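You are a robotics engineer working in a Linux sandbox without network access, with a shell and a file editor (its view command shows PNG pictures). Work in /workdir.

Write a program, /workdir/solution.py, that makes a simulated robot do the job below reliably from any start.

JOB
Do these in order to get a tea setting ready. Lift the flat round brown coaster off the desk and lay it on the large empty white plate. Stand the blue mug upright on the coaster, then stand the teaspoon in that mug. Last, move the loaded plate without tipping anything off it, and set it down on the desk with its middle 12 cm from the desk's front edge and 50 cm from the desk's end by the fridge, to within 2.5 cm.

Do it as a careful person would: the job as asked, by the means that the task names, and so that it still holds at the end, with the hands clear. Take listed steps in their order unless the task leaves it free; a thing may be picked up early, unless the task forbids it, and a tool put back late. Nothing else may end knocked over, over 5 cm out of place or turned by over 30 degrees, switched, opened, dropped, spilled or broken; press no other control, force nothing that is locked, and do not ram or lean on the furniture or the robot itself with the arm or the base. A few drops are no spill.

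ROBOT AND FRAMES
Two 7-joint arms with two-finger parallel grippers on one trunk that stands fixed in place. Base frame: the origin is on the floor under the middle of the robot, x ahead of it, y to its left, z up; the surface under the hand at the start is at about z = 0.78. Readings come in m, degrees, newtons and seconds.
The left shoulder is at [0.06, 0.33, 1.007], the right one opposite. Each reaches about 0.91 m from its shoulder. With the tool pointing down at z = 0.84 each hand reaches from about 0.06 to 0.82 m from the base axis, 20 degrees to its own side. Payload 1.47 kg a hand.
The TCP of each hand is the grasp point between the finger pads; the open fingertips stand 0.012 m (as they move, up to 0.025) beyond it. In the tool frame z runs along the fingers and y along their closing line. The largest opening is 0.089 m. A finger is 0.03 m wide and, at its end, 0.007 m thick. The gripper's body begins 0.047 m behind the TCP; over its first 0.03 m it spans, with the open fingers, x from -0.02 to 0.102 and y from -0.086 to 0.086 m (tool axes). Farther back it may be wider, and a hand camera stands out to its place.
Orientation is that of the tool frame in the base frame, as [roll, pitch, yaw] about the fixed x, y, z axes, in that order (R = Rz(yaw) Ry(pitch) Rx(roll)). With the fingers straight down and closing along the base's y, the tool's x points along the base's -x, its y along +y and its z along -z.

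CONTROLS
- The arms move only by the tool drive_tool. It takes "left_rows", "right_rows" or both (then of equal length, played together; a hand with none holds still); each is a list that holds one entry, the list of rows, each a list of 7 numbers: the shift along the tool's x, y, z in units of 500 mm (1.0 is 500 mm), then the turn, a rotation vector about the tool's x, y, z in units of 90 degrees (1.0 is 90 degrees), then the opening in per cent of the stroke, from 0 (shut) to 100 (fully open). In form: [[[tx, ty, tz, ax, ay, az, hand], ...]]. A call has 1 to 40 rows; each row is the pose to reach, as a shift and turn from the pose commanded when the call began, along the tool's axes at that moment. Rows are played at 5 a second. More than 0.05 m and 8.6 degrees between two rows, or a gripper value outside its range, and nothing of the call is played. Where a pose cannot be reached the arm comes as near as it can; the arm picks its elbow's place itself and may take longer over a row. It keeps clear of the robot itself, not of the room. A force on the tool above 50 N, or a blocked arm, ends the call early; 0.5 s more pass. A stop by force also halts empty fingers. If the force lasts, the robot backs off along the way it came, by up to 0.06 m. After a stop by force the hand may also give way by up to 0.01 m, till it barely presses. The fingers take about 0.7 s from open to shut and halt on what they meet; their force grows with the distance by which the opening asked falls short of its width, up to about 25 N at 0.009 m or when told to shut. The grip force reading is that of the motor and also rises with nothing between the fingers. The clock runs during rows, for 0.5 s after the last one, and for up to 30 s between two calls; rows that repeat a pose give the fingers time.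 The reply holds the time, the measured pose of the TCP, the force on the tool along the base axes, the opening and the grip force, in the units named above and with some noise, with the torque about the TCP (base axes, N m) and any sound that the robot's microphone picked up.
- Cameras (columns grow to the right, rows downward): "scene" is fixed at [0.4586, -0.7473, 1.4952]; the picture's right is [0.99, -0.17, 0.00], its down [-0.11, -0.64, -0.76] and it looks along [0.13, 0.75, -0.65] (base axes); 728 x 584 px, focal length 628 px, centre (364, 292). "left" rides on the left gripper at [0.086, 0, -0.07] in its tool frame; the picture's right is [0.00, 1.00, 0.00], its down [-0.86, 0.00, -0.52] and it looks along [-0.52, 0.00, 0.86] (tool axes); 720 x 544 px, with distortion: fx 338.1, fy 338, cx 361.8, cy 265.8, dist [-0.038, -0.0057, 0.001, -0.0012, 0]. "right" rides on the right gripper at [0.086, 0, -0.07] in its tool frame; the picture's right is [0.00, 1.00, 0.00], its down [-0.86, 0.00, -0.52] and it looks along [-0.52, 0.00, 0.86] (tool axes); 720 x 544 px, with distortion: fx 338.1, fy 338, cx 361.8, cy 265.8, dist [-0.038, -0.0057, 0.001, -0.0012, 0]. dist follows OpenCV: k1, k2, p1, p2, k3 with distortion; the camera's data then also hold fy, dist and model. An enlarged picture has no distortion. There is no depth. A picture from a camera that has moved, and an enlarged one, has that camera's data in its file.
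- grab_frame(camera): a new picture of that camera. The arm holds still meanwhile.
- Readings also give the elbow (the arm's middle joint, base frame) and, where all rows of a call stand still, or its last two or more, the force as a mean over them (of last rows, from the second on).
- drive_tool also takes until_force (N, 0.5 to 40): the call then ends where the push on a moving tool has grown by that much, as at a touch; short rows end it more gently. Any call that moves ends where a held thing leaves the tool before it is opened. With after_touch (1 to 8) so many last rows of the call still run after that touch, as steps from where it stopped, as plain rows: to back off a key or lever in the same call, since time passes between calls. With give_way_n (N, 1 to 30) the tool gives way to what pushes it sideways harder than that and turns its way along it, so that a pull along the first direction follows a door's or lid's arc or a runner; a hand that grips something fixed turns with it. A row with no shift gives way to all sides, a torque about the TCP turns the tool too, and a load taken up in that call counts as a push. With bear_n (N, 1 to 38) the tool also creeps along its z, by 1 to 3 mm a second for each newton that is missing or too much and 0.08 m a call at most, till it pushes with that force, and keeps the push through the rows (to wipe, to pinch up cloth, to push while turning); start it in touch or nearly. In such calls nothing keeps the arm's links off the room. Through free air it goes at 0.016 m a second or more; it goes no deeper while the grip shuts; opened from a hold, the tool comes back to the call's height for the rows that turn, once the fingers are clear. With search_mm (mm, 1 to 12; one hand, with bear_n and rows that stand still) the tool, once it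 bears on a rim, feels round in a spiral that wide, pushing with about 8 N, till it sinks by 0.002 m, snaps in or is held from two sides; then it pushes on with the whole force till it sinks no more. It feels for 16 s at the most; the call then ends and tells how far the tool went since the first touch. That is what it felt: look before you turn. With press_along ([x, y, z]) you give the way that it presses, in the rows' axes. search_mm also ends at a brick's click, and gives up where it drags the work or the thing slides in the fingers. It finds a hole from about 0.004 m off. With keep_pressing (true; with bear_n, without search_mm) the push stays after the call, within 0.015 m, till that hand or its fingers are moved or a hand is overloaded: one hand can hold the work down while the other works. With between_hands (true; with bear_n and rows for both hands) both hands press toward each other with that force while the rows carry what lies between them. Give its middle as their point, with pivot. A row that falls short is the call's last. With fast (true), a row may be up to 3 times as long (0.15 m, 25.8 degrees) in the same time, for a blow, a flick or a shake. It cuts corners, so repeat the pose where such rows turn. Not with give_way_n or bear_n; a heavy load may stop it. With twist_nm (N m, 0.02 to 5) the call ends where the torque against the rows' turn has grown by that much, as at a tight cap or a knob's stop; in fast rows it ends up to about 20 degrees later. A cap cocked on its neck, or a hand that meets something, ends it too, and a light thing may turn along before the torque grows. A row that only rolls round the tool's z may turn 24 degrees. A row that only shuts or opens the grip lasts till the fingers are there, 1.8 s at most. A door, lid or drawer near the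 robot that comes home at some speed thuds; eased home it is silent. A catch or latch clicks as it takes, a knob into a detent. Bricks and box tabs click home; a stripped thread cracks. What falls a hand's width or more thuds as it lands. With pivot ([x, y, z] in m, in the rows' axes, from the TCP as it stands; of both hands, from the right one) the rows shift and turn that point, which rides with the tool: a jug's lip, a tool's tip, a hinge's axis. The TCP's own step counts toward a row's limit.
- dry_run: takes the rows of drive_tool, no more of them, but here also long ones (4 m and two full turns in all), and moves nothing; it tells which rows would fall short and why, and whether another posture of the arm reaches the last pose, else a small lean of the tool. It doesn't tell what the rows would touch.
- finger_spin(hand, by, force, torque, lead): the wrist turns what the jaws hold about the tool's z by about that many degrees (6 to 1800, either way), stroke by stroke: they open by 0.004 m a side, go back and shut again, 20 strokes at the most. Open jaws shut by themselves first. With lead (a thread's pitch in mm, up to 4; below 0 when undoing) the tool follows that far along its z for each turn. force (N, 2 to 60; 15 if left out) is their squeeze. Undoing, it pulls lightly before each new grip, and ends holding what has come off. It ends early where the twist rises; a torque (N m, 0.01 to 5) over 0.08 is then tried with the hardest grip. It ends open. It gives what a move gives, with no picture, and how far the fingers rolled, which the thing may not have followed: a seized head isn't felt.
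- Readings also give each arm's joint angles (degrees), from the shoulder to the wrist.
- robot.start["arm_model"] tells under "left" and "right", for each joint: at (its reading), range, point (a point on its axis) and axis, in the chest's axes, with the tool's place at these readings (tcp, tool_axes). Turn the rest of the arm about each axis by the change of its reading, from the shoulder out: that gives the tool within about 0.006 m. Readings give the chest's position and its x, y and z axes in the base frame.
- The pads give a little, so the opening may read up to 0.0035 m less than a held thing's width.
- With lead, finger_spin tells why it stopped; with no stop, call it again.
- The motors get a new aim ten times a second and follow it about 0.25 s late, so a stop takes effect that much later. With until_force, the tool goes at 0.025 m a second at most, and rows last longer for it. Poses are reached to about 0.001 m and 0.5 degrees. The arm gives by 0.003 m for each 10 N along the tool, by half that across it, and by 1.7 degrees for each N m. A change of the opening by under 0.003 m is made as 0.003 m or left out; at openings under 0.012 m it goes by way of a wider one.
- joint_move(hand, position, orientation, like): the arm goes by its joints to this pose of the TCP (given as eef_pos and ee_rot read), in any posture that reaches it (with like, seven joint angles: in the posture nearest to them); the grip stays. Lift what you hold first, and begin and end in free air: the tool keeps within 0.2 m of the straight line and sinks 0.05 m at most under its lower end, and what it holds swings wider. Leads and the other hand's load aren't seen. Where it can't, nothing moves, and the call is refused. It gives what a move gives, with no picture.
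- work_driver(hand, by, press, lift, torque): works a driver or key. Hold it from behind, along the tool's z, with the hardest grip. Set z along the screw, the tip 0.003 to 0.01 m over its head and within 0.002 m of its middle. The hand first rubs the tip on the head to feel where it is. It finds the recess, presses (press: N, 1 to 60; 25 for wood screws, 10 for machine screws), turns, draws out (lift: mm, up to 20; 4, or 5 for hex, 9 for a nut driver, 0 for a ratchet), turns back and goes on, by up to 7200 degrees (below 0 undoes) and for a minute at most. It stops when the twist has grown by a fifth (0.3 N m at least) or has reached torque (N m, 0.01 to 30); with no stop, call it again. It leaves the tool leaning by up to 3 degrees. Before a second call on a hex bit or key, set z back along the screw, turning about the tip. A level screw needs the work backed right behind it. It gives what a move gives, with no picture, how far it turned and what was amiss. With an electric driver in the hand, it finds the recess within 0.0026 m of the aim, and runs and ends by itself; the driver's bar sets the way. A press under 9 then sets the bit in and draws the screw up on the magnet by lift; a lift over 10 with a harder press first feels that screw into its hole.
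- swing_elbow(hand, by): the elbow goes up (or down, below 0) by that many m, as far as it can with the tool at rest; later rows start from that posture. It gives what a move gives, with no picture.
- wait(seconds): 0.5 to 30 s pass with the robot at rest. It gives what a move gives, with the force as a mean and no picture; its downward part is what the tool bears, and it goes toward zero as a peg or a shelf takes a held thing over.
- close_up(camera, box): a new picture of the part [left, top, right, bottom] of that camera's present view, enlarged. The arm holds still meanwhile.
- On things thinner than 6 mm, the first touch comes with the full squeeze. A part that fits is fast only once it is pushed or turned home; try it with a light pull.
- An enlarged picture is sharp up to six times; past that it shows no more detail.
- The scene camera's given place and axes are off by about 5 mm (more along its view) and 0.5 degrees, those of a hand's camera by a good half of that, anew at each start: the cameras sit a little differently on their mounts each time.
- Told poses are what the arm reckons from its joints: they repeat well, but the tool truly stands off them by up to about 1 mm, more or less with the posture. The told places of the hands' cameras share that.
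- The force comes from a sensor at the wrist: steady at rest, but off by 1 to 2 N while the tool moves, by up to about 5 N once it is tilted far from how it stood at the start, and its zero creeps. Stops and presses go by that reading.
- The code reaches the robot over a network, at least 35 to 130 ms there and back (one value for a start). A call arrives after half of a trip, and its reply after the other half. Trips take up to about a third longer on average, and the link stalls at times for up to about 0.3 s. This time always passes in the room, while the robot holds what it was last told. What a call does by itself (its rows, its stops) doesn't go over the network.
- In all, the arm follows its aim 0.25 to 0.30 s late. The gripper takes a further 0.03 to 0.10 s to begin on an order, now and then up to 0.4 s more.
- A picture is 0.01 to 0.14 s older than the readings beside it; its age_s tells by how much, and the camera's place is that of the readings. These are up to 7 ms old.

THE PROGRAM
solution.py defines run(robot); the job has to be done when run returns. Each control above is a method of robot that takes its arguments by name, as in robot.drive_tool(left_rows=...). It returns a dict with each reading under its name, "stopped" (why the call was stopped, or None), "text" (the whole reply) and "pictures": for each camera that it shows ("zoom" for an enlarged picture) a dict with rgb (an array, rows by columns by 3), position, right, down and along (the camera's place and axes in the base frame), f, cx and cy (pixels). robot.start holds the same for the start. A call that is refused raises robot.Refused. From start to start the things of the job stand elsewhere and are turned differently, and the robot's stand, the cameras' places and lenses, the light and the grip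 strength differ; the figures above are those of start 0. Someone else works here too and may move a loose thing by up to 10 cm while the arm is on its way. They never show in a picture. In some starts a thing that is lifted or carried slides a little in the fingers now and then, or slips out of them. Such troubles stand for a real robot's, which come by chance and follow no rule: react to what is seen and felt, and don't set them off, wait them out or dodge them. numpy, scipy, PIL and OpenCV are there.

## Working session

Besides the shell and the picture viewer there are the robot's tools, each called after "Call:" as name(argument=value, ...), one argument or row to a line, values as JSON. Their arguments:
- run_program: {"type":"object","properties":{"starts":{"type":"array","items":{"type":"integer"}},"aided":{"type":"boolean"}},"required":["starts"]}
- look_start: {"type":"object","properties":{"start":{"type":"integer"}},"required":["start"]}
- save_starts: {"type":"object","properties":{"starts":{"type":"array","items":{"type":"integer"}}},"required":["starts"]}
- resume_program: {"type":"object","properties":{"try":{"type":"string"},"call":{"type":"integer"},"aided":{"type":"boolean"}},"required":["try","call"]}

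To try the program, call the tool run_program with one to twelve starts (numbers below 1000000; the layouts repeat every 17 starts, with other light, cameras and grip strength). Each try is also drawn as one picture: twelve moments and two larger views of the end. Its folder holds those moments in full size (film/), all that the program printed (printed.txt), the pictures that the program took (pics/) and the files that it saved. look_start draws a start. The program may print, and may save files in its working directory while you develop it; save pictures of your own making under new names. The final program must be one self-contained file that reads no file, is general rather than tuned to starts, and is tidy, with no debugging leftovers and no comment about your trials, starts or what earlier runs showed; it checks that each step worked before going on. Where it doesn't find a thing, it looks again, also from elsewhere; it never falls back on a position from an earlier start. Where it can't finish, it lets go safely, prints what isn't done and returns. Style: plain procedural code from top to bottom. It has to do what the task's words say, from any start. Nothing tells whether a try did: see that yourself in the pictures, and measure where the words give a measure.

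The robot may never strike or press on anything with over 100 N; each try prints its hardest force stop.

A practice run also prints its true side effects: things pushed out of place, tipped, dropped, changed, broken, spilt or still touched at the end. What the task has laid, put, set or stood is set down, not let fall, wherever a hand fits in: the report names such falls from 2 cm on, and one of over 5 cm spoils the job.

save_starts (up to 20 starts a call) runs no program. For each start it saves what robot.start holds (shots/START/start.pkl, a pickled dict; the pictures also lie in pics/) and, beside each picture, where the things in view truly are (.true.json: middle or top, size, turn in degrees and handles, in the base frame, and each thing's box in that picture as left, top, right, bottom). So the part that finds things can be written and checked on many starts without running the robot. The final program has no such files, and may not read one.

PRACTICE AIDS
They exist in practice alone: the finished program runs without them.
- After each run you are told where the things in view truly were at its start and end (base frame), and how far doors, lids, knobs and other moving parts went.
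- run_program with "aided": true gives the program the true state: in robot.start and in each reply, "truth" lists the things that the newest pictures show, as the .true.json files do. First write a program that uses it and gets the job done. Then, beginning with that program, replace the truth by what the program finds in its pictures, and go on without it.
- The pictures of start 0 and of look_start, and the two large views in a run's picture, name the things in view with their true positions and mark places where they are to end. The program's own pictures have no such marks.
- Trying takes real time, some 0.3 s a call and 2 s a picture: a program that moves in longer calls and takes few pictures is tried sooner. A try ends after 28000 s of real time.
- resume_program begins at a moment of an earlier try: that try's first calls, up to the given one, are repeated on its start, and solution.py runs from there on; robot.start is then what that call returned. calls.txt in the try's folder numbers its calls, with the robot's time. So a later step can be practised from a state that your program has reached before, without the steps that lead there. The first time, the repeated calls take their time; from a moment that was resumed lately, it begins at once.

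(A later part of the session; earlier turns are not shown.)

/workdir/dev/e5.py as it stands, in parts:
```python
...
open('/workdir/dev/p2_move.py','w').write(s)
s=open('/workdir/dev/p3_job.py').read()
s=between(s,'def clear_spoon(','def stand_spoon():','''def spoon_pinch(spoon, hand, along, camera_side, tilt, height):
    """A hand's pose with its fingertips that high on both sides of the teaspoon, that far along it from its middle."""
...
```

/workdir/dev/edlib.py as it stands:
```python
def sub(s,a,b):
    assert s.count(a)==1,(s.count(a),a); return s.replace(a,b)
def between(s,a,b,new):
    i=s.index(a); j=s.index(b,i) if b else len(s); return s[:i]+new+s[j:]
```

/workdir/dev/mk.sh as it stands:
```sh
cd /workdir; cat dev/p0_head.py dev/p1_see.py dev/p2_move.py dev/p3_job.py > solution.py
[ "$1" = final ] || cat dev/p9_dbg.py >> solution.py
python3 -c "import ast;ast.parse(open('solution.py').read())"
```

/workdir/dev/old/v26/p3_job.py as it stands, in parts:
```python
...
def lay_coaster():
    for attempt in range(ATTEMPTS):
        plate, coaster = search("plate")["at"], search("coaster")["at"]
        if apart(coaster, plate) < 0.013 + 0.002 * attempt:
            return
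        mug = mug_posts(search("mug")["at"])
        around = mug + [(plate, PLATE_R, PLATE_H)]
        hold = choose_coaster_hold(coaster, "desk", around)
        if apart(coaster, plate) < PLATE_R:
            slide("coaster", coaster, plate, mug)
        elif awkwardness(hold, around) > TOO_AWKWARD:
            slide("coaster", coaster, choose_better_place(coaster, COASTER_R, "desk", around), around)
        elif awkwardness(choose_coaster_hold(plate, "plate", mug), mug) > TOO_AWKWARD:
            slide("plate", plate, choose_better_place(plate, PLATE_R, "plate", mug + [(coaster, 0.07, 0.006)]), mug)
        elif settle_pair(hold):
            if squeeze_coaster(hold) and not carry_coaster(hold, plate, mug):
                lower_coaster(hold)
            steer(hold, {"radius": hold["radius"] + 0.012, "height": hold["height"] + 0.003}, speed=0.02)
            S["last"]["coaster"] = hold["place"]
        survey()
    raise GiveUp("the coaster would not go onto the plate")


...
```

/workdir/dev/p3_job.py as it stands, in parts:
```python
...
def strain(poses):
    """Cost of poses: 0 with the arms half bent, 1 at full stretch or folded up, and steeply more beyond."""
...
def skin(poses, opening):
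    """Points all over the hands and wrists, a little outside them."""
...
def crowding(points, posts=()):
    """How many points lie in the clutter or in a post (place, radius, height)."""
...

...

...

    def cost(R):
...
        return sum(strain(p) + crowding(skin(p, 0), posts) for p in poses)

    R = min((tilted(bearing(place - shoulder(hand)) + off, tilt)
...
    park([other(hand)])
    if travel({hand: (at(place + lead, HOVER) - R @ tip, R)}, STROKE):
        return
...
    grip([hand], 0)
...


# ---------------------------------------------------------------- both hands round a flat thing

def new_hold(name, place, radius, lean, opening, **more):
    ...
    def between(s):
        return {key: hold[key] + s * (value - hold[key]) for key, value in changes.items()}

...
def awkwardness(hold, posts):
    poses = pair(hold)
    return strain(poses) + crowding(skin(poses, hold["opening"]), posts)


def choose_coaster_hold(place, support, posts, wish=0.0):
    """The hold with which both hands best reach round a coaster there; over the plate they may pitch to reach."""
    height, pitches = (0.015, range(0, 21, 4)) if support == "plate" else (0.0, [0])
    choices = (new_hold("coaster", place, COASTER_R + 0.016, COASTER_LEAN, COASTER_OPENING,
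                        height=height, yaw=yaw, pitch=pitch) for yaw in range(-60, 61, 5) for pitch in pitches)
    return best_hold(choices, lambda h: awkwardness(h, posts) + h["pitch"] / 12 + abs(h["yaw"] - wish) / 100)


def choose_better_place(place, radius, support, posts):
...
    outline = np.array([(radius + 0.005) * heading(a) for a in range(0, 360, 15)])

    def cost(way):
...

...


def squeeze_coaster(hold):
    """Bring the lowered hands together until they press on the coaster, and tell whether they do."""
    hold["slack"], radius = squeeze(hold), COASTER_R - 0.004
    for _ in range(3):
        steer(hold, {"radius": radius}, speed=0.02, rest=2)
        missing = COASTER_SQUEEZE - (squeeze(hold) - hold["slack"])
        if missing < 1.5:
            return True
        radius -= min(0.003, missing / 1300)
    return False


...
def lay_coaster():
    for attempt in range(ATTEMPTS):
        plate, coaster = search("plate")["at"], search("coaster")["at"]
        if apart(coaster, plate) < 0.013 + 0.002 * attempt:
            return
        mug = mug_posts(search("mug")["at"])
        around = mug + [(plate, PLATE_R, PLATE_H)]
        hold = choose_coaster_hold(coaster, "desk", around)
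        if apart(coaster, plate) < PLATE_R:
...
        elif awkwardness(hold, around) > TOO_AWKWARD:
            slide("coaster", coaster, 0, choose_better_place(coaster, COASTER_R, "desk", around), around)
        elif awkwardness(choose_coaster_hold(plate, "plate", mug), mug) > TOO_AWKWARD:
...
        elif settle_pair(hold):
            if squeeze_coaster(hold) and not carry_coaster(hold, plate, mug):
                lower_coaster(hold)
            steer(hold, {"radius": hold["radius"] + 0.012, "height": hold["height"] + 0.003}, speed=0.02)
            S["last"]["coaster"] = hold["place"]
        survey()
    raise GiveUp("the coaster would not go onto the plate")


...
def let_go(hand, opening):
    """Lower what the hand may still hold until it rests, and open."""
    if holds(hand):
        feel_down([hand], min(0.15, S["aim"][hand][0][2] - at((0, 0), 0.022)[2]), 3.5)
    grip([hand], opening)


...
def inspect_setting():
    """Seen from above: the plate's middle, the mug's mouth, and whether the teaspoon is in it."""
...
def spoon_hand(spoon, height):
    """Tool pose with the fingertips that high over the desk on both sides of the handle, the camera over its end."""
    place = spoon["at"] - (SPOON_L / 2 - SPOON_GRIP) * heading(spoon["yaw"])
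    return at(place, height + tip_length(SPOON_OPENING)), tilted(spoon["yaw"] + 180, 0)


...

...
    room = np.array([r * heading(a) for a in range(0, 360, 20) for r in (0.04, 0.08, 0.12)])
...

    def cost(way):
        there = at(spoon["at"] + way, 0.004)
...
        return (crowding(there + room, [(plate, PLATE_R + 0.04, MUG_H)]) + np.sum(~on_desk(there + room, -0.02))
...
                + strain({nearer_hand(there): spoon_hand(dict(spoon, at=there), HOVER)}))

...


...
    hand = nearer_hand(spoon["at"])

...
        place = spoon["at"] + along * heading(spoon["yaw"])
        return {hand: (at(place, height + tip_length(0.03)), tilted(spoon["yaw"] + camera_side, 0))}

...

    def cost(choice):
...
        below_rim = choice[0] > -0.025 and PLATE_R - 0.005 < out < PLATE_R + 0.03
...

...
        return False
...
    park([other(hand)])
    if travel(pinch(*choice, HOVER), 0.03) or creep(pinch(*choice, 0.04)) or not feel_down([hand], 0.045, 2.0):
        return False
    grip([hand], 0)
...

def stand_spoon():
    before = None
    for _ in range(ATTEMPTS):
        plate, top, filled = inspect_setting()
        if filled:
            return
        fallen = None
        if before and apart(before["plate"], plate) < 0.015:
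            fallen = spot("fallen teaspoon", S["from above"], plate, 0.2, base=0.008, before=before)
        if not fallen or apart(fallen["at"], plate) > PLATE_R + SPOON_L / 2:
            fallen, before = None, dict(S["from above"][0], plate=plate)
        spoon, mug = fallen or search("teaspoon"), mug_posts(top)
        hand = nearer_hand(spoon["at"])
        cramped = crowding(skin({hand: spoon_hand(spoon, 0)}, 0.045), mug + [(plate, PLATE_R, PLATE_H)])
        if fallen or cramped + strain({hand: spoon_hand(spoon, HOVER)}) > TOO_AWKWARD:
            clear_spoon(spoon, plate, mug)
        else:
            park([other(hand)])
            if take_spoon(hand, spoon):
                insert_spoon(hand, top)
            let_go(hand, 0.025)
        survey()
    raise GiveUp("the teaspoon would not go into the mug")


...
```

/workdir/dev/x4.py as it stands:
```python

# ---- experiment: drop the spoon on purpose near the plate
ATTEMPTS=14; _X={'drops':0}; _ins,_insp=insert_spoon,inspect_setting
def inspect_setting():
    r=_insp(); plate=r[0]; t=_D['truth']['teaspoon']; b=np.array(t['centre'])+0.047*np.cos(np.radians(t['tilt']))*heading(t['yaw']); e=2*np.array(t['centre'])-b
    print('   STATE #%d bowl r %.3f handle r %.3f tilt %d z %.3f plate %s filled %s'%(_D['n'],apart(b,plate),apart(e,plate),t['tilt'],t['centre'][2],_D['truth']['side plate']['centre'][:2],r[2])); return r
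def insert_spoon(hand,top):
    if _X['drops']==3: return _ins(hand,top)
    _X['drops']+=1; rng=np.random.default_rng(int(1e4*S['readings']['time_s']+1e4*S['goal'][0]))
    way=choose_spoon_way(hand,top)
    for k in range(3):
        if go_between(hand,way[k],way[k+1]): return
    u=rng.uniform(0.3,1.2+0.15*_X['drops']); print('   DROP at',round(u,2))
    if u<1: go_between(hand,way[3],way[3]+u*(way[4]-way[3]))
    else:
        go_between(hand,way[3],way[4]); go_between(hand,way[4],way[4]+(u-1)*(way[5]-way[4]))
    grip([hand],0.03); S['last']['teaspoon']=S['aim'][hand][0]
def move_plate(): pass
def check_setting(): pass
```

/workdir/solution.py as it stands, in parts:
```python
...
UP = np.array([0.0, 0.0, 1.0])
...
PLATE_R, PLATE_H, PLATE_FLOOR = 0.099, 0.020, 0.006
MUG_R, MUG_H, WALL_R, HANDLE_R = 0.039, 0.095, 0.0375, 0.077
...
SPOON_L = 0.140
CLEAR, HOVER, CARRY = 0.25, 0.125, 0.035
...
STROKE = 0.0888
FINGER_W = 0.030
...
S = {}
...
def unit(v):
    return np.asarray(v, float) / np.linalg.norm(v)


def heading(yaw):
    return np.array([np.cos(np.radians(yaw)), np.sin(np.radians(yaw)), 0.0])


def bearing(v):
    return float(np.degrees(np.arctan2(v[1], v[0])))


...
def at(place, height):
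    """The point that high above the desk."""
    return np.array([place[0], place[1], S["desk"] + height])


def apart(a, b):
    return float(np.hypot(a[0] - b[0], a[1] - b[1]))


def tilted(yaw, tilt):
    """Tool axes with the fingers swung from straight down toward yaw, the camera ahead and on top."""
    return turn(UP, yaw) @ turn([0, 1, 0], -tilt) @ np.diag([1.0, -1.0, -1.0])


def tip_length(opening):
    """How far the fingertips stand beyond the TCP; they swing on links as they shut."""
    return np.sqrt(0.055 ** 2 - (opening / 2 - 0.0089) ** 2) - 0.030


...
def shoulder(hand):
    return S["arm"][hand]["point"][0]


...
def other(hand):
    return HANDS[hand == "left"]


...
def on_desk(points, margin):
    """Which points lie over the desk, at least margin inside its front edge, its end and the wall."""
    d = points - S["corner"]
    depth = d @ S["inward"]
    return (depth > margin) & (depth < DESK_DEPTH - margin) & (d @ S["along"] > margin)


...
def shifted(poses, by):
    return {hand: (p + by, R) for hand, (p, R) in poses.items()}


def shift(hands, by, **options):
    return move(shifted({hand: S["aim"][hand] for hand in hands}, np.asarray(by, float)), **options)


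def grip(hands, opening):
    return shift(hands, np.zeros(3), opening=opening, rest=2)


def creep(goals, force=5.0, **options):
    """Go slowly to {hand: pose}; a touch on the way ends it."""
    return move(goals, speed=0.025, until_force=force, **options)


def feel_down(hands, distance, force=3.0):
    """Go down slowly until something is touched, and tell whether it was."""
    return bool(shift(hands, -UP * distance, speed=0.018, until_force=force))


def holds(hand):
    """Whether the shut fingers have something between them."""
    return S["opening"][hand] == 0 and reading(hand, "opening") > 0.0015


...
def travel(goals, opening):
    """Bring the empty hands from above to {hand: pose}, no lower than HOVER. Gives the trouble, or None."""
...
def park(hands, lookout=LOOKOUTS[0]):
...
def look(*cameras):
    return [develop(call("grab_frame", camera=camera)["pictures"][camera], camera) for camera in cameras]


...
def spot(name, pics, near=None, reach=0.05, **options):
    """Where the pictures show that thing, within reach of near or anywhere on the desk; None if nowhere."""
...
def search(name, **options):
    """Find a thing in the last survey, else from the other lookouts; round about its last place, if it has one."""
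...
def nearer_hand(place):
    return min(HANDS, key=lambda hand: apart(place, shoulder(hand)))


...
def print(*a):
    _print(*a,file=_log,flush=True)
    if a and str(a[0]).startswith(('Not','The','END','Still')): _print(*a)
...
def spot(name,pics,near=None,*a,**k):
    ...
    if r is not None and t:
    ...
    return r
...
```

```bash
cd /workdir; cat > dev/e6.py <<'E'
from edlib import *
s=open('/workdir/dev/p3_job.py').read()
old=s[s.index('def slide('):s.index('def squeeze_coaster(')]
s=s.replace(old,'')
s=sub(s,'''# ---------------------------------------------------------------- both hands round a flat thing
''','''# ---------------------------------------------------------------- drawing a thing along under a fingertip

def slide(name, place, lead, way, posts):
    """Press the shut fingertips on the thing at place, lead away from its middle, and draw it along by way."""
    hand, tip = nearer_hand(place), np.array([-FINGER_W / 2, 0, tip_length(0)])

    def cost(R):
        poses = [{hand: (at(there + lead, 0.006) - R @ tip, R)} for there in (place, place + way)]
        return sum(strain(p) + crowding(skin(p, 0), posts) for p in poses)

    R = min((tilted(bearing(place - shoulder(hand)) + off, tilt)
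             for tilt in (15, 30, 45, 55) for off in (0, -30, 30, -60, 60)), key=cost)
    park([other(hand)])
    if travel({hand: (at(place + lead, HOVER) - R @ tip, R)}, STROKE):
        return
    seen = {"at": place} if name == "teaspoon" else spot(name, look(hand), place)
    speed, force = (0.015, 4) if name == "teaspoon" else (0.03, 6)
    grip([hand], 0)
    if seen and not creep({hand: (at(seen["at"] + lead, 0.035) - R @ tip, R)}) and feel_down([hand], 0.036):
        shift([hand], way + 0.006 * unit(way), speed=speed, bear_n=force, press_along=(-R[2]).tolist())
        S["last"][name] = place + way


# ---------------------------------------------------------------- both hands round a flat thing
''')
s=between(s,'def choose_better_place(','def squeeze_coaster(','''def choose_better_place(place, radius, support, posts):
    """A short and free way to a place where both hands have room for the coaster."""
    outline = np.array([(radius + 0.005) * heading(a) for a in range(0, 360, 15)])

    def cost(way):
        swept = np.vstack([at(place + s * way, 0.004) + outline for s in (0.25, 0.5, 0.75, 1)])
        return (awkwardness(choose_coaster_hold(place + way, support, posts), posts) + crowding(swept, posts)
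                + np.sum(~on_desk(swept, 0.01)) + 10 * np.linalg.norm(way))

    return min((far * heading(a) for far in (0.05, 0.1) for a in range(0, 360, 30)), key=cost)


''')
s=sub(s,'''            slide("coaster", coaster, plate, mug)
''','''            slide("coaster", coaster, 0, at(plate, 0) - at(coaster, 0), mug)
''')
s=sub(s,'''slide("coaster", coaster, choose_better_place(''','''slide("coaster", coaster, 0, choose_better_place(''')
s=sub(s,'''            slide("plate", plate, choose_better_place(plate, PLATE_R, "plate", mug + [(coaster, 0.07, 0.006)]), mug)
''','''            way = choose_better_place(plate, PLATE_R, "plate", mug + [(coaster, 0.07, 0.006)])
            slide("plate", plate, 0.06 * unit(way), way, mug)
''')
s=between(s,'def spoon_pinch(','def stand_spoon():','''def choose_spoon_shift(spoon, held, plate):
    """A short way for the point held, never nearer to the plate, to where the usual hold fits the teaspoon."""
    room = np.array([r * heading(a) for a in range(0, 360, 20) for r in (0.04, 0.08, 0.12)])
    keep_off = [(plate, min(apart(held, plate), 0.15), MUG_H)]

    def cost(way):
        there = at(spoon["at"] + way, 0.004)
        swept = at(held, 0.004) + np.outer(np.linspace(0.1, 1, 10), way)
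        return (crowding(there + room, [(plate, PLATE_R + 0.04, MUG_H)]) + np.sum(~on_desk(there + room, -0.02))
                + 5 * crowding(swept, keep_off) + 10 * np.linalg.norm(way)
                + strain({nearer_hand(there): spoon_hand(dict(spoon, at=there), HOVER)}))

    return min((far * heading(a) for far in (0.08, 0.12, 0.16, 0.2) for a in range(0, 360, 15)), key=cost)


def lift_spoon_off(spoon, plate, posts):
    """Pinch a teaspoon that lies across the plate's rim and lay it on the open desk; False if no pinch held."""
    hand = nearer_hand(spoon["at"])

    def pinch(along, camera_side, height):
        place = spoon["at"] + along * heading(spoon["yaw"])
        return {hand: (at(place, height + tip_length(0.03)), tilted(spoon["yaw"] + camera_side, 0))}

    def hindrance(choice):
        return crowding(skin(pinch(*choice, PLATE_H / 2), 0.02), posts) + strain(pinch(*choice, HOVER))

    def cost(choice):
        out = apart(pinch(*choice, 0)[hand][0], plate)
        below_rim = choice[0] > -0.025 and PLATE_R - 0.005 < out < PLATE_R + 0.03
        return hindrance(choice) + 3 * below_rim - 50 * min(out, 0.15)

    choice = min(((along, side) for along in np.arange(-0.056, 0.013, 0.004) for side in (0, 180)), key=cost)
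    if hindrance(choice) > 1.5:
        return False
    held = pinch(*choice, 0)[hand][0]
    way, off_rim = choose_spoon_shift(spoon, held, plate), 0.02 * heading(bearing(held - plate))
    park([other(hand)])
    if travel(pinch(*choice, HOVER), 0.03) or creep(pinch(*choice, 0.04)) or not feel_down([hand], 0.045, 2.0):
        return False
    grip([hand], 0)
    if not holds(hand):
        return False
    if not creep(shifted({hand: S["aim"][hand]}, 0.022 * UP + off_rim)):
        shift([hand], way - off_rim, speed=0.05)
    S["last"]["teaspoon"] = S["aim"][hand][0]
    let_go(hand, 0.025)
    return True


def clear_spoon(spoon, plate, posts):
    """Bring a teaspoon that the usual hold does not fit or reach out onto the open desk."""
    lead = 0.05 * heading(spoon["yaw"])
    across_rim = abs((spoon["at"] - plate) @ heading(spoon["yaw"] + 90)) < PLATE_R - 0.02
    if across_rim and lift_spoon_off(spoon, plate, posts):
        return
    if apart(spoon["at"] - lead, plate) > apart(spoon["at"] + lead, plate) + 0.03:
        lead = -lead
    way = choose_spoon_shift(spoon, spoon["at"] + lead, plate)
    rim = [(plate, PLATE_R, PLATE_H)] if apart(spoon["at"] + lead, plate) > PLATE_R else []
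    slide("teaspoon", spoon["at"], lead, way, posts + rim)


''')
open('/workdir/dev/p3_job.py','w').write(s)
E
cd dev; python3 e6.py; cd ..; sh dev/mk.sh; cat dev/x4.py >> solution.py; awk 'length>120{print FILENAME": "FNR}' dev/p[0-3]*.py
cat > dev/x4.sh <<'E'
for d in /workdir/runs/$1_*; do echo == $d; awk '/DROP/{on=1} on' $d/log.txt | grep -E "STATE|DROP|lift_spoon_off|slide:|left the tool|REFUSED|see fallen|^Not" | grep -v "travel\|swing\|park\|rise\|grab" | python3 -c "
import sys,re
for l in sys.stdin:
    l=l.strip()
    if l.startswith('STATE'): print('\n ',re.sub(r'STATE |bowl |handle |plate |filled ','',l),end=' | ')
    elif l.startswith('see'): print(re.sub(r'.*#\d+ (\[[^]]*\] )?','',l),end=' | ')
    elif l.startswith('#'):
        w='P' if 'lift_spoon' in l else 'D' if 'slide' in l else '?'
        z=re.search(r'p\[\S+ \S+ (\S+)\]',l); o=re.search(r' o(\S+)',l)
        print(w+('%d/%d'%((float(z[1])-.78)*1000,float(o[1])*1000) if z else 'REF')+('!' if 'STOP' in l else '')+('LEFT' if 'left the' in l else ''),end=' ')
    else: print('\n',l[:40],end='')
print()"; done
E
```

```text
(no output)
```

Call:
run_program(
  starts=[233,235,226,230],
  aided=true,
)

```text
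start 233: the program ran to its end; ended at 611 s after 348 calls; force stops 0; side effects: none; picture: runs/028_start233/film.png
truly, at the start (base frame, m): coaster middle [0.431, 0.072, 0.783], turned -150.0 degrees; side plate middle [0.736, -0.041, 0.79], turned 82.0 degrees; mug middle [0.665, 0.273, 0.827], turned -1.0 degrees; teaspoon middle [0.414, -0.153, 0.787], turned -134.0 degrees; desk top fridge end top [0.69, 0.26, 0.78], turned -90.0 degrees
truly, at the end (base frame, m): coaster middle [0.737, -0.041, 0.789], turned -152.0 degrees; side plate middle [0.736, -0.041, 0.79], turned 81.0 degrees; mug middle [0.763, -0.052, 0.84], turned -30.0 degrees; teaspoon middle [0.616, 0.064, 0.787], turned -88.0 degrees; desk top fridge end top [0.69, 0.26, 0.78], turned -90.0 degrees; lid middle [0.73, -0.5, 0.978], turned -82.0 degrees; green rag middle [0.453, 0.559, 0.787], its own corners [[0.346, 0.631, 0.783], [0.349, 0.616, 0.79], [0.526, 0.65, 0.79], [0.525, 0.653, 0.783]], 53% lying open; plum drink bottle middle [0.73, -0.5, 0.881], turned -82.0 degrees
truly, parts that move: top desk drawer slides from 0 (shut) to 340 (open) mm: 0 at the start, 0 to 0 on the way, 0 at the end; chair seat turns from 0 (shut) to 360 (open) degrees: 0 at the start, 0 to 0 on the way, 0 at the end; middle desk drawer slides from 0 (shut) to 340 (open) mm: 0 at the start, 0 to 0 on the way, 0 at the end
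Not done: teaspoon in the mug, plate at its place, setting whole at the end (the teaspoon would not go into the mug).
END calls 348 t 611.2

start 235: the program ran to its end; ended at 305 s after 195 calls; force stops 0; side effects: none; picture: runs/028_start235/film.png
truly, at the start (base frame, m): coaster middle [0.464, 0.228, 0.783], turned 28.0 degrees; side plate middle [0.571, -0.069, 0.79], turned 174.0 degrees; mug middle [0.929, 0.173, 0.827], turned -3.0 degrees; teaspoon middle [0.441, -0.305, 0.787], turned -108.0 degrees; desk top fridge end top [0.69, 0.21, 0.78], turned -90.0 degrees
truly, at the end (base frame, m): coaster middle [0.57, -0.073, 0.789], turned 28.0 degrees; side plate middle [0.571, -0.069, 0.79], turned 174.0 degrees; mug middle [0.591, -0.086, 0.84], turned -21.0 degrees; teaspoon middle [0.56, -0.133, 0.862], turned -104.0 degrees; desk top fridge end top [0.69, 0.21, 0.78], turned -90.0 degrees; green rag middle [0.453, 0.509, 0.787], its own corners [[0.347, 0.581, 0.783], [0.349, 0.566, 0.79], [0.526, 0.6, 0.79], [0.525, 0.603, 0.783]], 53% lying open; plum drink bottle middle [0.73, -0.55, 0.881], turned -82.0 degrees
truly, parts that move: chair seat turns from 0 (shut) to 360 (open) degrees: 0 at the start, 0 to 0 on the way, 0 at the end
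Not done: teaspoon in the mug, plate at its place, setting whole at the end (the teaspoon is not to be seen).
END calls 195 t 305.2

start 226: the program ran to its end; ended at 361 s after 235 calls; force stops 0; side effects: none; picture: runs/028_start226/film.png
truly, at the start (base frame, m): coaster middle [0.575, 0.21, 0.783], turned 61.0 degrees; side plate middle [0.576, -0.081, 0.79], turned 2.0 degrees; mug middle [0.803, 0.191, 0.827], turned -158.0 degrees; teaspoon middle [0.445, -0.272, 0.787], turned 31.0 degrees; desk top fridge end top [0.69, 0.21, 0.78], turned -90.0 degrees
truly, at the end (base frame, m): coaster middle [0.577, -0.08, 0.789], turned 58.0 degrees; side plate middle [0.576, -0.081, 0.79], turned 2.0 degrees; mug middle [0.561, -0.082, 0.84], turned -175.0 degrees; teaspoon middle [0.558, -0.127, 0.854], turned -93.0 degrees; desk top fridge end top [0.69, 0.21, 0.78], turned -90.0 degrees; green rag middle [0.453, 0.509, 0.787], its own corners [[0.347, 0.581, 0.783], [0.349, 0.566, 0.79], [0.526, 0.6, 0.79], [0.525, 0.603, 0.783]], 53% lying open; plum drink bottle middle [0.73, -0.55, 0.881], turned -82.0 degrees
truly, parts that move: chair seat turns from 0 (shut) to 360 (open) degrees: 0 at the start, 0 to 0 on the way, 0 at the end; top desk drawer slides from 0 (shut) to 340 (open) mm: 0 at the start, 0 to 0 on the way, 0 at the end; middle desk drawer slides from 0 (shut) to 340 (open) mm: 0 at the start, 0 to 0 on the way, 0 at the end
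Not done: teaspoon in the mug, plate at its place, setting whole at the end (the teaspoon is not to be seen).
END calls 235 t 361.4

start 230: the program ran to its end; ended at 324 s after 192 calls; force stops 0; side effects: none; picture: runs/028_start230/film.png
truly, at the start (base frame, m): coaster middle [0.635, 0.304, 0.783], turned -149.0 degrees; side plate middle [0.536, -0.048, 0.79], turned 1.0 degrees; mug middle [0.744, 0.145, 0.827], turned 88.0 degrees; teaspoon middle [0.398, -0.308, 0.787], turned -127.0 degrees; desk top fridge end top [0.69, 0.21, 0.78], turned -90.0 degrees; green rag middle [0.453, 0.509, 0.787], its own corners [[0.347, 0.581, 0.783], [0.349, 0.566, 0.79], [0.526, 0.6, 0.79], [0.525, 0.603, 0.783]], 53% lying open
truly, at the end (base frame, m): coaster middle [0.532, -0.056, 0.789], turned -145.0 degrees; side plate middle [0.533, -0.065, 0.79], turned 4.0 degrees; mug middle [0.548, -0.039, 0.84], turned 35.0 degrees; teaspoon middle [0.476, -0.103, 0.8], turned -28.0 degrees; desk top fridge end top [0.69, 0.21, 0.78], turned -90.0 degrees; green rag middle [0.453, 0.509, 0.787], its own corners [[0.347, 0.581, 0.783], [0.349, 0.566, 0.79], [0.526, 0.6, 0.79], [0.525, 0.603, 0.783]], 53% lying open; plum drink bottle middle [0.73, -0.55, 0.881], turned -82.0 degrees
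truly, parts that move: wide desk drawer slides from 0 (shut) to 340 (open) mm: 0 at the start, 0 to 0 on the way, 0 at the end; chair seat turns from 0 (shut) to 360 (open) degrees: 0 at the start, 0 to 0 on the way, 0 at the end
Not done: teaspoon in the mug, plate at its place, setting whole at the end (the teaspoon is not to be seen).
END calls 192 t 323.8
```

```bash
cd /workdir; sh dev/x4.sh 028 | cut -c1-260
```

```text
== /workdir/runs/028_start226

 DROP at 1.02
  #147 r 0.146 r 0.058 tilt 20 z 0.799 [0.576, -0.081] False | 0.72 err [-3 3] yaw 0 | P64/30 P44/30! P44/7 P66/7 P66/0!LEFT 
  #166 r 0.205 r 0.113 tilt 11 z 0.796 [0.576, -0.081] False | 0.72 err [-2 5] yaw 6 | P64/30 P24/30! P24/6 P46/6 P47/6 
  #186 r 0.322 r 0.231 tilt 5 z 0.787 [0.576, -0.081] False | NONE | 
 DROP at 1.3
  #214 r 0.054 r 0.038 tilt 80 z 0.854 [0.576, -0.081] False | NONE | 
 Not done: teaspoon in the mug, plate at 
== /workdir/runs/028_start230

 DROP at 0.58
  #105 r 0.124 r 0.072 tilt 15 z 0.800 [0.536, -0.048] False | 0.87 err [2 3] yaw -3 | P64/30 P44/30! P44/6 P66/6 P67/6 
  #125 r 0.312 r 0.227 tilt 0 z 0.787 [0.536, -0.048] False | NONE | 
 DROP at 0.94
  #152 r 0.055 r 0.074 tilt 20 z 0.799 [0.536, -0.048] False | 0.74 err [-2 1] yaw -1 | D150/0 D61/0 D37/0! D43/0 D36/0 D34/0 
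  #171 r 0.065 r 0.098 tilt 15 z 0.800 [0.533, -0.065] False | 
 Not done: teaspoon in the mug, plate at 
== /workdir/runs/028_start233

 DROP at 0.96
  #116 r 0.104 r 0.103 tilt 19 z 0.806 [0.736, -0.041] False | 0.59 err [4 3] yaw 1 | D152/0 D62/0 D51/0! D37/0 
  #133 r 0.136 r 0.185 tilt 18 z 0.787 [0.736, -0.041] False | 0.84 err [16 -4] yaw 0 | D152/0 D62/0 D26/0 
  #151 r 0.136 r 0.185 tilt 18 z 0.787 [0.736, -0.041] False | 0.83 err [16 -4] yaw 0 | D152/0 D63/0 D26/0 
  #169 r 0.136 r 0.185 tilt 18 z 0.787 [0.736, -0.041] False | 0.84 err [16 -4] yaw 0 | D152/0 D62/0 D26/0 
  #187 r 0.136 r 0.185 tilt 18 z 0.787 [0.736, -0.041] False | 0.83 err [16 -2] yaw 0 | D152/0 D61/0 D26/0 
  #205 r 0.136 r 0.185 tilt 18 z 0.787 [0.736, -0.041] False | 0.84 err [16 -4] yaw 0 | D152/0 D62/0 D26/0 
  #223 r 0.135 r 0.184 tilt 18 z 0.787 [0.736, -0.041] False | 0.84 err [16 -3] yaw 0 | D153/0 D62/0 D26/0 
  #241 r 0.135 r 0.184 tilt 18 z 0.787 [0.736, -0.041] False | 0.84 err [16 -3] yaw 0 | D153/0 D63/0 D26/0! D26/0 D26/0 
  #261 r 0.136 r 0.190 tilt 18 z 0.787 [0.736, -0.041] False | 0.74 err [13 -1] yaw 1 | D152/0 D62/0 D26/0 
  #279 r 0.135 r 0.190 tilt 18 z 0.787 [0.736, -0.041] False | 0.74 err [15 -3] yaw -5 | D152/0 D62/0 D26/0! D26/0 D26/0 
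  #299 r 0.136 r 0.194 tilt 18 z 0.787 [0.736, -0.041] False | 0.75 err [12 -2] yaw -2 | D152/0 D62/0 D26/0 
  #317 r 0.136 r 0.194 tilt 18 z 0.787 [0.736, -0.041] False | 0.74 err [13 -2] yaw -2 | D152/0 D62/0 D26/0 
  #335 r 0.136 r 0.194 tilt 18 z 0.787 [0.736, -0.041] False | 0.75 err [12 -3] yaw -2 | D152/0 D62/0 D26/0 
 Not done: teaspoon in the mug, plate at 
== /workdir/runs/028_start235

 DROP at 0.75
  #126 r 0.119 r 0.045 tilt 24 z 0.803 [0.571, -0.069] False | 0.73 err [10 -6] yaw -12 | P64/30 P45/30! P47/3 P66/3 P66/3 
  #146 r 0.301 r 0.227 tilt 18 z 0.787 [0.571, -0.069] False | NONE | 
 DROP at 1.16
  #174 r 0.081 r 0.041 tilt 65 z 0.862 [0.571, -0.069] False | NONE | 
 Not done: teaspoon in the mug, plate at 
```

```bash
cd /workdir; cat > dev/e7.py <<'E'
from edlib import *
s=open('/workdir/dev/p3_job.py').read()
s=sub(s,'feel_down([hand], 0.036)','feel_down([hand], 0.042)')
s=between(s,'def stand_spoon():','''        spoon, mug = fallen or''','''def find_fallen_spoon(plate, before):
    """The teaspoon on or against the plate, by comparing the views from above now and before; else None."""
    moved = at(plate, 0) - at(before["plate"], 0)
    if np.linalg.norm(moved) > 0.003:
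        before = dict(before, position=before["position"] + moved)
    spoon = spot("fallen teaspoon", S["from above"], plate, 0.2, base=0.008, before=before)
    if spoon is None:
        return None
    nearest = min(apart(spoon["at"] + s * SPOON_L * heading(spoon["yaw"]), plate) for s in np.linspace(-0.5, 0.5, 9))
    return spoon if nearest < PLATE_R + 0.02 else None


def stand_spoon():
    before = None
    for _ in range(ATTEMPTS):
        plate, top, filled = inspect_setting()
        if filled:
            return
        fallen = before and find_fallen_spoon(plate, before)
        if not fallen:
            before = dict(S["from above"][0], plate=plate)
''')
open('/workdir/dev/p3_job.py','w').write(s)
s=open('/workdir/dev/x4.py').read()
s=sub(s,'rng.uniform(0.3,1.2+0.15*_X[\'drops\'])','rng.uniform(0.3,1.05)')
open('/workdir/dev/x4.py','w').write(s)
E
cd dev; python3 e7.py; cd ..; sh dev/mk.sh; cat dev/x4.py >> solution.py; awk 'length>120{print FILENAME": "FNR}' dev/p[0-3]*.py; grep -n -A32 "^def stand_spoon" solution.py | head -40
```

```text
1250:def stand_spoon():
1251-    before = None
1252-    for _ in range(ATTEMPTS):
1253-        plate, top, filled = inspect_setting()
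1254-        if filled:
1255-            return
1256-        fallen = before and find_fallen_spoon(plate, before)
1257-        if not fallen:
1258-            before = dict(S["from above"][0], plate=plate)
1259-        spoon, mug = fallen or search("teaspoon"), mug_posts(top)
1260-        hand = nearer_hand(spoon["at"])
1261-        cramped = crowding(skin({hand: spoon_hand(spoon, 0)}, 0.045), mug + [(plate, PLATE_R, PLATE_H)])
1262-        if fallen or cramped + strain({hand: spoon_hand(spoon, HOVER)}) > TOO_AWKWARD:
1263-            clear_spoon(spoon, plate, mug)
1264-        else:
1265-            park([other(hand)])
1266-            if take_spoon(hand, spoon):
1267-                insert_spoon(hand, top)
1268-            let_go(hand, 0.025)
1269-        survey()
1270-    raise GiveUp("the teaspoon would not go into the mug")
1271-
1272-
1273-# ---------------------------------------------------------------- the loaded plate
1274-
1275-PLATE_LEAN, PLATE_OPENING, PLATE_GRIP_R, PLATE_LIFT = 55.0, 0.027, 0.085, 0.02
1276-
1277-
1278-def choose_plate_hold(plate, top):
1279-    """The hold that reaches the plate's rim with the fingers clear of the mug's handle; the mug is no clutter here."""
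1280-    S["clutter"] *= np.linalg.norm(grid(WORK_AREA, 0.01, 0) - at(plate, 0), axis=-1) > PLATE_R
1281-    handle = mug_posts(top)[1:]
1282-
```

Call:
run_program(
  starts=[233,230,250,253,257,262],
  aided=true,
)

```text
start 233: the program ran to its end; ended at 557 s after 343 calls; force stops 0; side effects: none; picture: runs/029_start233/film.png
truly, at the start (base frame, m): coaster middle [0.431, 0.072, 0.783], turned -150.0 degrees; side plate middle [0.736, -0.041, 0.79], turned 82.0 degrees; mug middle [0.665, 0.273, 0.827], turned -1.0 degrees; teaspoon middle [0.414, -0.153, 0.787], turned -134.0 degrees; desk top fridge end top [0.69, 0.26, 0.78], turned -90.0 degrees
truly, at the end (base frame, m): coaster middle [0.735, -0.039, 0.789], turned -152.0 degrees; side plate middle [0.736, -0.041, 0.79], turned 81.0 degrees; mug middle [0.756, -0.048, 0.84], turned -24.0 degrees; teaspoon middle [0.607, -0.021, 0.787], turned -110.0 degrees; desk top fridge end top [0.69, 0.26, 0.78], turned -90.0 degrees; lid middle [0.73, -0.5, 0.978], turned -82.0 degrees; green rag middle [0.453, 0.559, 0.787], its own corners [[0.346, 0.631, 0.783], [0.349, 0.616, 0.79], [0.526, 0.65, 0.79], [0.525, 0.653, 0.783]], 53% lying open; plum drink bottle middle [0.73, -0.5, 0.881], turned -82.0 degrees
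truly, parts that move: top desk drawer slides from 0 (shut) to 340 (open) mm: 0 at the start, 0 to 0 on the way, 0 at the end; chair seat turns from 0 (shut) to 360 (open) degrees: 0 at the start, 0 to 0 on the way, 0 at the end; middle desk drawer slides from 0 (shut) to 340 (open) mm: 0 at the start, 0 to 0 on the way, 0 at the end
Not done: teaspoon in the mug, plate at its place, setting whole at the end (the teaspoon would not go into the mug).
END calls 343 t 556.4

start 230: the program ran to its end; ended at 461 s after 269 calls; force stops 0; side effects: none; picture: runs/029_start230/film.png
truly, at the start (base frame, m): coaster middle [0.635, 0.304, 0.783], turned -149.0 degrees; side plate middle [0.536, -0.048, 0.79], turned 1.0 degrees; mug middle [0.744, 0.145, 0.827], turned 88.0 degrees; teaspoon middle [0.398, -0.308, 0.787], turned -127.0 degrees; desk top fridge end top [0.69, 0.21, 0.78], turned -90.0 degrees; green rag middle [0.453, 0.509, 0.787], its own corners [[0.347, 0.581, 0.783], [0.349, 0.566, 0.79], [0.526, 0.6, 0.79], [0.525, 0.603, 0.783]], 53% lying open
truly, at the end (base frame, m): coaster middle [0.536, -0.039, 0.789], turned -148.0 degrees; side plate middle [0.537, -0.047, 0.79], turned 2.0 degrees; mug middle [0.553, -0.022, 0.84], turned 33.0 degrees; teaspoon middle [0.542, -0.012, 0.862], turned -98.0 degrees; desk top fridge end top [0.69, 0.21, 0.78], turned -90.0 degrees; green rag middle [0.453, 0.509, 0.787], its own corners [[0.347, 0.581, 0.783], [0.349, 0.566, 0.79], [0.526, 0.6, 0.79], [0.525, 0.603, 0.783]], 53% lying open; plum drink bottle middle [0.73, -0.55, 0.881], turned -82.0 degrees
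truly, parts that move: wide desk drawer slides from 0 (shut) to 340 (open) mm: 0 at the start, 0 to 0 on the way, 0 at the end; chair seat turns from 0 (shut) to 360 (open) degrees: 0 at the start, 0 to 0 on the way, 0 at the end
The tea setting is ready.
END calls 269 t 460.9

start 250: the program ran to its end; ended at 883 s after 478 calls; force stops 0; side effects: none; picture: runs/029_start250/film.png
truly, at the start (base frame, m): coaster middle [0.431, 0.072, 0.783], turned -150.0 degrees; side plate middle [0.736, -0.041, 0.79], turned 82.0 degrees; mug middle [0.665, 0.273, 0.827], turned -1.0 degrees; teaspoon middle [0.414, -0.153, 0.787], turned -134.0 degrees; desk top fridge end top [0.69, 0.26, 0.78], turned -90.0 degrees
truly, at the end (base frame, m): coaster middle [0.739, -0.039, 0.789], turned -151.0 degrees; side plate middle [0.736, -0.041, 0.79], turned 82.0 degrees; mug middle [0.757, -0.044, 0.84], turned -22.0 degrees; teaspoon middle [0.546, 0.066, 0.788], turned -24.0 degrees; desk top fridge end top [0.69, 0.26, 0.78], turned -90.0 degrees; green rag middle [0.453, 0.559, 0.787], its own corners [[0.347, 0.631, 0.783], [0.349, 0.616, 0.79], [0.526, 0.65, 0.79], [0.525, 0.653, 0.783]], 53% lying open; plum drink bottle middle [0.73, -0.5, 0.881], turned -82.0 degrees
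truly, parts that move: chair seat turns from 0 (shut) to 360 (open) degrees: 0 at the start, 0 to 0 on the way, 0 at the end
Not done: teaspoon in the mug, plate at its place, setting whole at the end (the teaspoon would not go into the mug).
END calls 478 t 882.7

start 253: the program ran to its end; ended at 448 s after 250 calls; force stops 0; side effects: none; picture: runs/029_start253/film.png
truly, at the start (base frame, m): coaster middle [0.472, 0.152, 0.783], turned 148.0 degrees; side plate middle [0.549, -0.159, 0.79], turned -99.0 degrees; mug middle [0.828, -0.006, 0.827], turned 164.0 degrees; teaspoon middle [0.482, -0.327, 0.787], turned 18.0 degrees; desk top fridge end top [0.69, 0.21, 0.78], turned -90.0 degrees
truly, at the end (base frame, m): coaster middle [0.55, -0.161, 0.789], turned 150.0 degrees; side plate middle [0.549, -0.159, 0.79], turned -99.0 degrees; mug middle [0.531, -0.157, 0.84], turned 161.0 degrees; teaspoon middle [0.555, -0.144, 0.862], turned -115.0 degrees; desk top fridge end top [0.69, 0.21, 0.78], turned -90.0 degrees; green rag middle [0.453, 0.509, 0.787], its own corners [[0.347, 0.581, 0.783], [0.349, 0.566, 0.79], [0.526, 0.6, 0.79], [0.525, 0.603, 0.783]], 53% lying open; lid middle [0.73, -0.55, 0.978], turned -82.0 degrees; plum drink bottle middle [0.73, -0.55, 0.881], turned -82.0 degrees
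truly, parts that move: chair seat turns from 0 (shut) to 360 (open) degrees: 0 at the start, 0 to 0 on the way, 0 at the end; top desk drawer slides from 0 (shut) to 340 (open) mm: 0 at the start, 0 to 0 on the way, 0 at the end
The tea setting is ready.
END calls 250 t 447.7

start 257: the program ran to its end; ended at 226 s after 143 calls; force stops 0; side effects: none; picture: runs/029_start257/film.png
truly, at the start (base frame, m): coaster middle [0.464, 0.274, 0.783], turned 6.0 degrees; side plate middle [0.486, 0.008, 0.79], turned 82.0 degrees; mug middle [0.913, 0.317, 0.827], turned 19.0 degrees; teaspoon middle [0.547, -0.304, 0.787], turned 79.0 degrees; desk top fridge end top [0.69, 0.26, 0.78], turned -90.0 degrees
truly, at the end (base frame, m): coaster middle [0.486, 0.005, 0.789], turned 7.0 degrees; side plate middle [0.486, 0.008, 0.79], turned 82.0 degrees; mug middle [0.503, -0.001, 0.84], turned -16.0 degrees; teaspoon middle [0.513, -0.042, 0.851], turned -109.0 degrees; desk top fridge end top [0.69, 0.26, 0.78], turned -90.0 degrees; lid middle [0.73, -0.5, 0.978], turned -82.0 degrees; green rag middle [0.453, 0.559, 0.787], its own corners [[0.346, 0.631, 0.783], [0.349, 0.616, 0.79], [0.526, 0.65, 0.79], [0.525, 0.653, 0.783]], 53% lying open; plum drink bottle middle [0.73, -0.5, 0.881], turned -82.0 degrees
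truly, parts that move: chair seat turns from 0 (shut) to 360 (open) degrees: 0 at the start, 0 to 0 on the way, 0 at the end; wide desk drawer slides from 0 (shut) to 340 (open) mm: 0 at the start, 0 to 0 on the way, 0 at the end; top desk drawer slides from 0 (shut) to 340 (open) mm: 0 at the start, 0 to 0 on the way, 0 at the end
Not done: teaspoon in the mug, plate at its place, setting whole at the end (the teaspoon is not to be seen).
END calls 143 t 225.6

start 262: the program ran to its end; ended at 512 s after 266 calls; force stops 0; side effects: none; picture: runs/029_start262/film.png
truly, at the start (base frame, m): coaster middle [0.673, 0.167, 0.783], turned 167.0 degrees; side plate middle [0.795, -0.017, 0.79], turned -179.0 degrees; mug middle [0.934, 0.175, 0.827], turned 90.0 degrees; teaspoon middle [0.492, -0.273, 0.787], turned 41.0 degrees; desk top fridge end top [0.74, 0.26, 0.78], turned -90.0 degrees
truly, at the end (base frame, m): coaster middle [0.798, -0.019, 0.789], turned -177.0 degrees; side plate middle [0.795, -0.017, 0.79], turned -179.0 degrees; mug middle [0.793, -0.004, 0.84], turned 120.0 degrees; teaspoon middle [0.809, 0.003, 0.863], turned -108.0 degrees; desk top fridge end top [0.74, 0.26, 0.78], turned -90.0 degrees; green rag middle [0.503, 0.559, 0.787], its own corners [[0.397, 0.631, 0.783], [0.399, 0.616, 0.79], [0.576, 0.65, 0.79], [0.575, 0.653, 0.783]], 53% lying open; lid middle [0.78, -0.5, 0.978], turned -82.0 degrees
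truly, parts that move: wide desk drawer slides from 0 (shut) to 340 (open) mm: 0 at the start, 0 to 0 on the way, 0 at the end; chair seat turns from 0 (shut) to 360 (open) degrees: 0 at the start, 0 to 0 on the way, 0 at the end; top desk drawer slides from 0 (shut) to 340 (open) mm: 0 at the start, 0 to 0 on the way, 0 at the end
The tea setting is ready.
END calls 266 t 511.5
```

```bash
cd /workdir; sh dev/x4.sh 029 | cut -c1-220
```

```text
== /workdir/runs/029_start230

 DROP at 0.46
  #122 r 0.124 r 0.074 tilt 16 z 0.800 [0.536, -0.048] False | 0.82 err [1 4] yaw 3 | P64/30 P44/30! P44/6 P66/6 P66/6 
  #142 r 0.322 r 0.249 tilt 0 z 0.787 [0.536, -0.048] False | NONE | 
 DROP at 0.52
  #169 r 0.128 r 0.067 tilt 15 z 0.800 [0.536, -0.048] False | 0.84 err [4 4] yaw -6 | P64/30 P45/30! P45/6 P66/6 P66/6 
  #189 r 0.319 r 0.231 tilt 0 z 0.787 [0.536, -0.048] False | NONE | 
 DROP at 0.82
  #216 r 0.135 r 0.061 tilt 14 z 0.799 [0.536, -0.048] False | 0.86 err [-1 5] yaw 5 | P64/30 P44/30! P44/6 P67/6 P67/0!LEFT 
  #235 r 0.222 r 0.160 tilt 18 z 0.787 [0.536, -0.048] False | 0.74 err [5 12] yaw 3 | 
  #267 r 0.012 r 0.052 tilt 65 z 0.862 [0.536, -0.048] True | 
== /workdir/runs/029_start233

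 DROP at 0.32
  #114 r 0.152 r 0.133 tilt 13 z 0.787 [0.736, -0.041] False | 0.91 err [12 4] yaw 2 | 
  #132 r 0.152 r 0.133 tilt 13 z 0.787 [0.736, -0.041] False | NONE | 
  #150 r 0.152 r 0.133 tilt 13 z 0.787 [0.736, -0.041] False | NONE | 
  #168 r 0.152 r 0.133 tilt 13 z 0.787 [0.736, -0.041] False | NONE | 
  #186 r 0.151 r 0.132 tilt 13 z 0.787 [0.736, -0.041] False | NONE | 
  #204 r 0.152 r 0.133 tilt 13 z 0.787 [0.736, -0.041] False | NONE | 
  #222 r 0.152 r 0.133 tilt 13 z 0.787 [0.736, -0.041] False | NONE | 
  #240 r 0.152 r 0.132 tilt 13 z 0.787 [0.736, -0.041] False | NONE | 
  #258 r 0.151 r 0.132 tilt 13 z 0.787 [0.736, -0.041] False | NONE | 
  #276 r 0.152 r 0.133 tilt 13 z 0.787 [0.736, -0.041] False | NONE | 
  #294 r 0.151 r 0.133 tilt 13 z 0.787 [0.736, -0.041] False | NONE | 
  #312 r 0.151 r 0.132 tilt 13 z 0.787 [0.736, -0.041] False | NONE | 
  #330 r 0.152 r 0.133 tilt 13 z 0.787 [0.736, -0.041] False | NONE | 
 Not done: teaspoon in the mug, plate at 
== /workdir/runs/029_start250

 DROP at 0.84
  #120 r 0.148 r 0.128 tilt 176 z 0.788 [0.736, -0.041] False | 0.87 err [5 4] yaw 4 | 
 DROP at 0.6
  #149 r 0.120 r 0.122 tilt 176 z 0.788 [0.736, -0.041] False | 0.59 err [8 -2] yaw 172 | D152/0 D62/0 D33/0! D32/0 D32/0 
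  #167 r 0.263 r 0.283 tilt 176 z 0.788 [0.736, -0.041] False | NONE | 
 DROP at 0.91
  #194 r 0.186 r 0.134 tilt 175 z 0.788 [0.736, -0.041] False | 0.87 err [3 4] yaw 5 | 
  #223 r 0.242 r 0.218 tilt 176 z 0.788 [0.736, -0.041] False | 0.75 err [6 0] yaw -180 | 
  #252 r 0.241 r 0.220 tilt 176 z 0.788 [0.736, -0.041] False | NONE | ?50/0!LEFT 
  #280 r 0.266 r 0.172 tilt 176 z 0.788 [0.736, -0.041] False | 0.83 err [-0 4] yaw -2 | 
  #309 r 0.267 r 0.173 tilt 176 z 0.788 [0.736, -0.041] False | NONE | 
  #338 r 0.268 r 0.175 tilt 176 z 0.788 [0.736, -0.041] False | NONE | 
  #367 r 0.268 r 0.175 tilt 176 z 0.788 [0.736, -0.041] False | NONE | 
  #396 r 0.267 r 0.174 tilt 177 z 0.788 [0.736, -0.041] False | NONE | 
  #425 r 0.268 r 0.174 tilt 176 z 0.788 [0.736, -0.041] False | NONE | 
  #454 r 0.266 r 0.173 tilt 177 z 0.788 [0.736, -0.041] False | NONE | 
 Not done: teaspoon in the mug, plate at 
== /workdir/runs/029_start253

 DROP at 0.74
  #104 r 0.118 r 0.063 tilt 15 z 0.800 [0.549, -0.159] False | 0.67 err [5 4] yaw 1 | D152/0 D61/0 D34/0! D31/0 D31/0 D31/0 
  #123 r 0.301 r 0.210 tilt 13 z 0.787 [0.549, -0.159] False | NONE | 
 DROP at 0.5
  #150 r 0.112 r 0.085 tilt 16 z 0.800 [0.549, -0.159] False | 0.70 err [1 2] yaw 0 | D152/0 D63/0 D33/0! D32/0 D32/0 D32/0 
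  #169 r 0.313 r 0.244 tilt 5 z 0.787 [0.549, -0.159] False | NONE | 
 DROP at 0.83
  #196 r 0.138 r 0.062 tilt 13 z 0.799 [0.549, -0.159] False | 0.65 err [2 5] yaw -3 | P64/30 P44/30! P44/7 P67/7 P66/7 
  #216 r 0.313 r 0.224 tilt 13 z 0.787 [0.549, -0.159] False | NONE | 
  #248 r 0.004 r 0.039 tilt 66 z 0.862 [0.549, -0.159] True | 
== /workdir/runs/029_start257

 DROP at 1.05
  #122 r 0.073 r 0.044 tilt 62 z 0.851 [0.486, 0.008] False | NONE | 
 Not done: teaspoon in the mug, plate at 
== /workdir/runs/029_start262

 DROP at 0.75
  #137 r 0.128 r 0.050 tilt 15 z 0.800 [0.795, -0.017] False | 0.78 err [0 -0] yaw 2 | D152/0 D62/0 D32/0! D31/0 D31/0 D31/0 
  #156 r 0.291 r 0.260 tilt 13 z 0.787 [0.795, -0.017] False | 0.60 err [33 17] yaw 3 | 
 DROP at 0.4
  #185 r 0.132 r 0.110 tilt 18 z 0.787 [0.795, -0.017] False | 0.93 err [3 0] yaw -2 | D151/0 D62/0 D30/0! D30/0 D30/0 
  #203 r 0.297 r 0.247 tilt 18 z 0.787 [0.795, -0.017] False | NONE | 
 DROP at 0.65
  #232 r 0.161 r 0.175 tilt 176 z 0.788 [0.795, -0.017] False | 0.89 err [7 -2] yaw -1 | 
  #264 r 0.048 r 0.007 tilt 118 z 0.863 [0.795, -0.017] True | 
```

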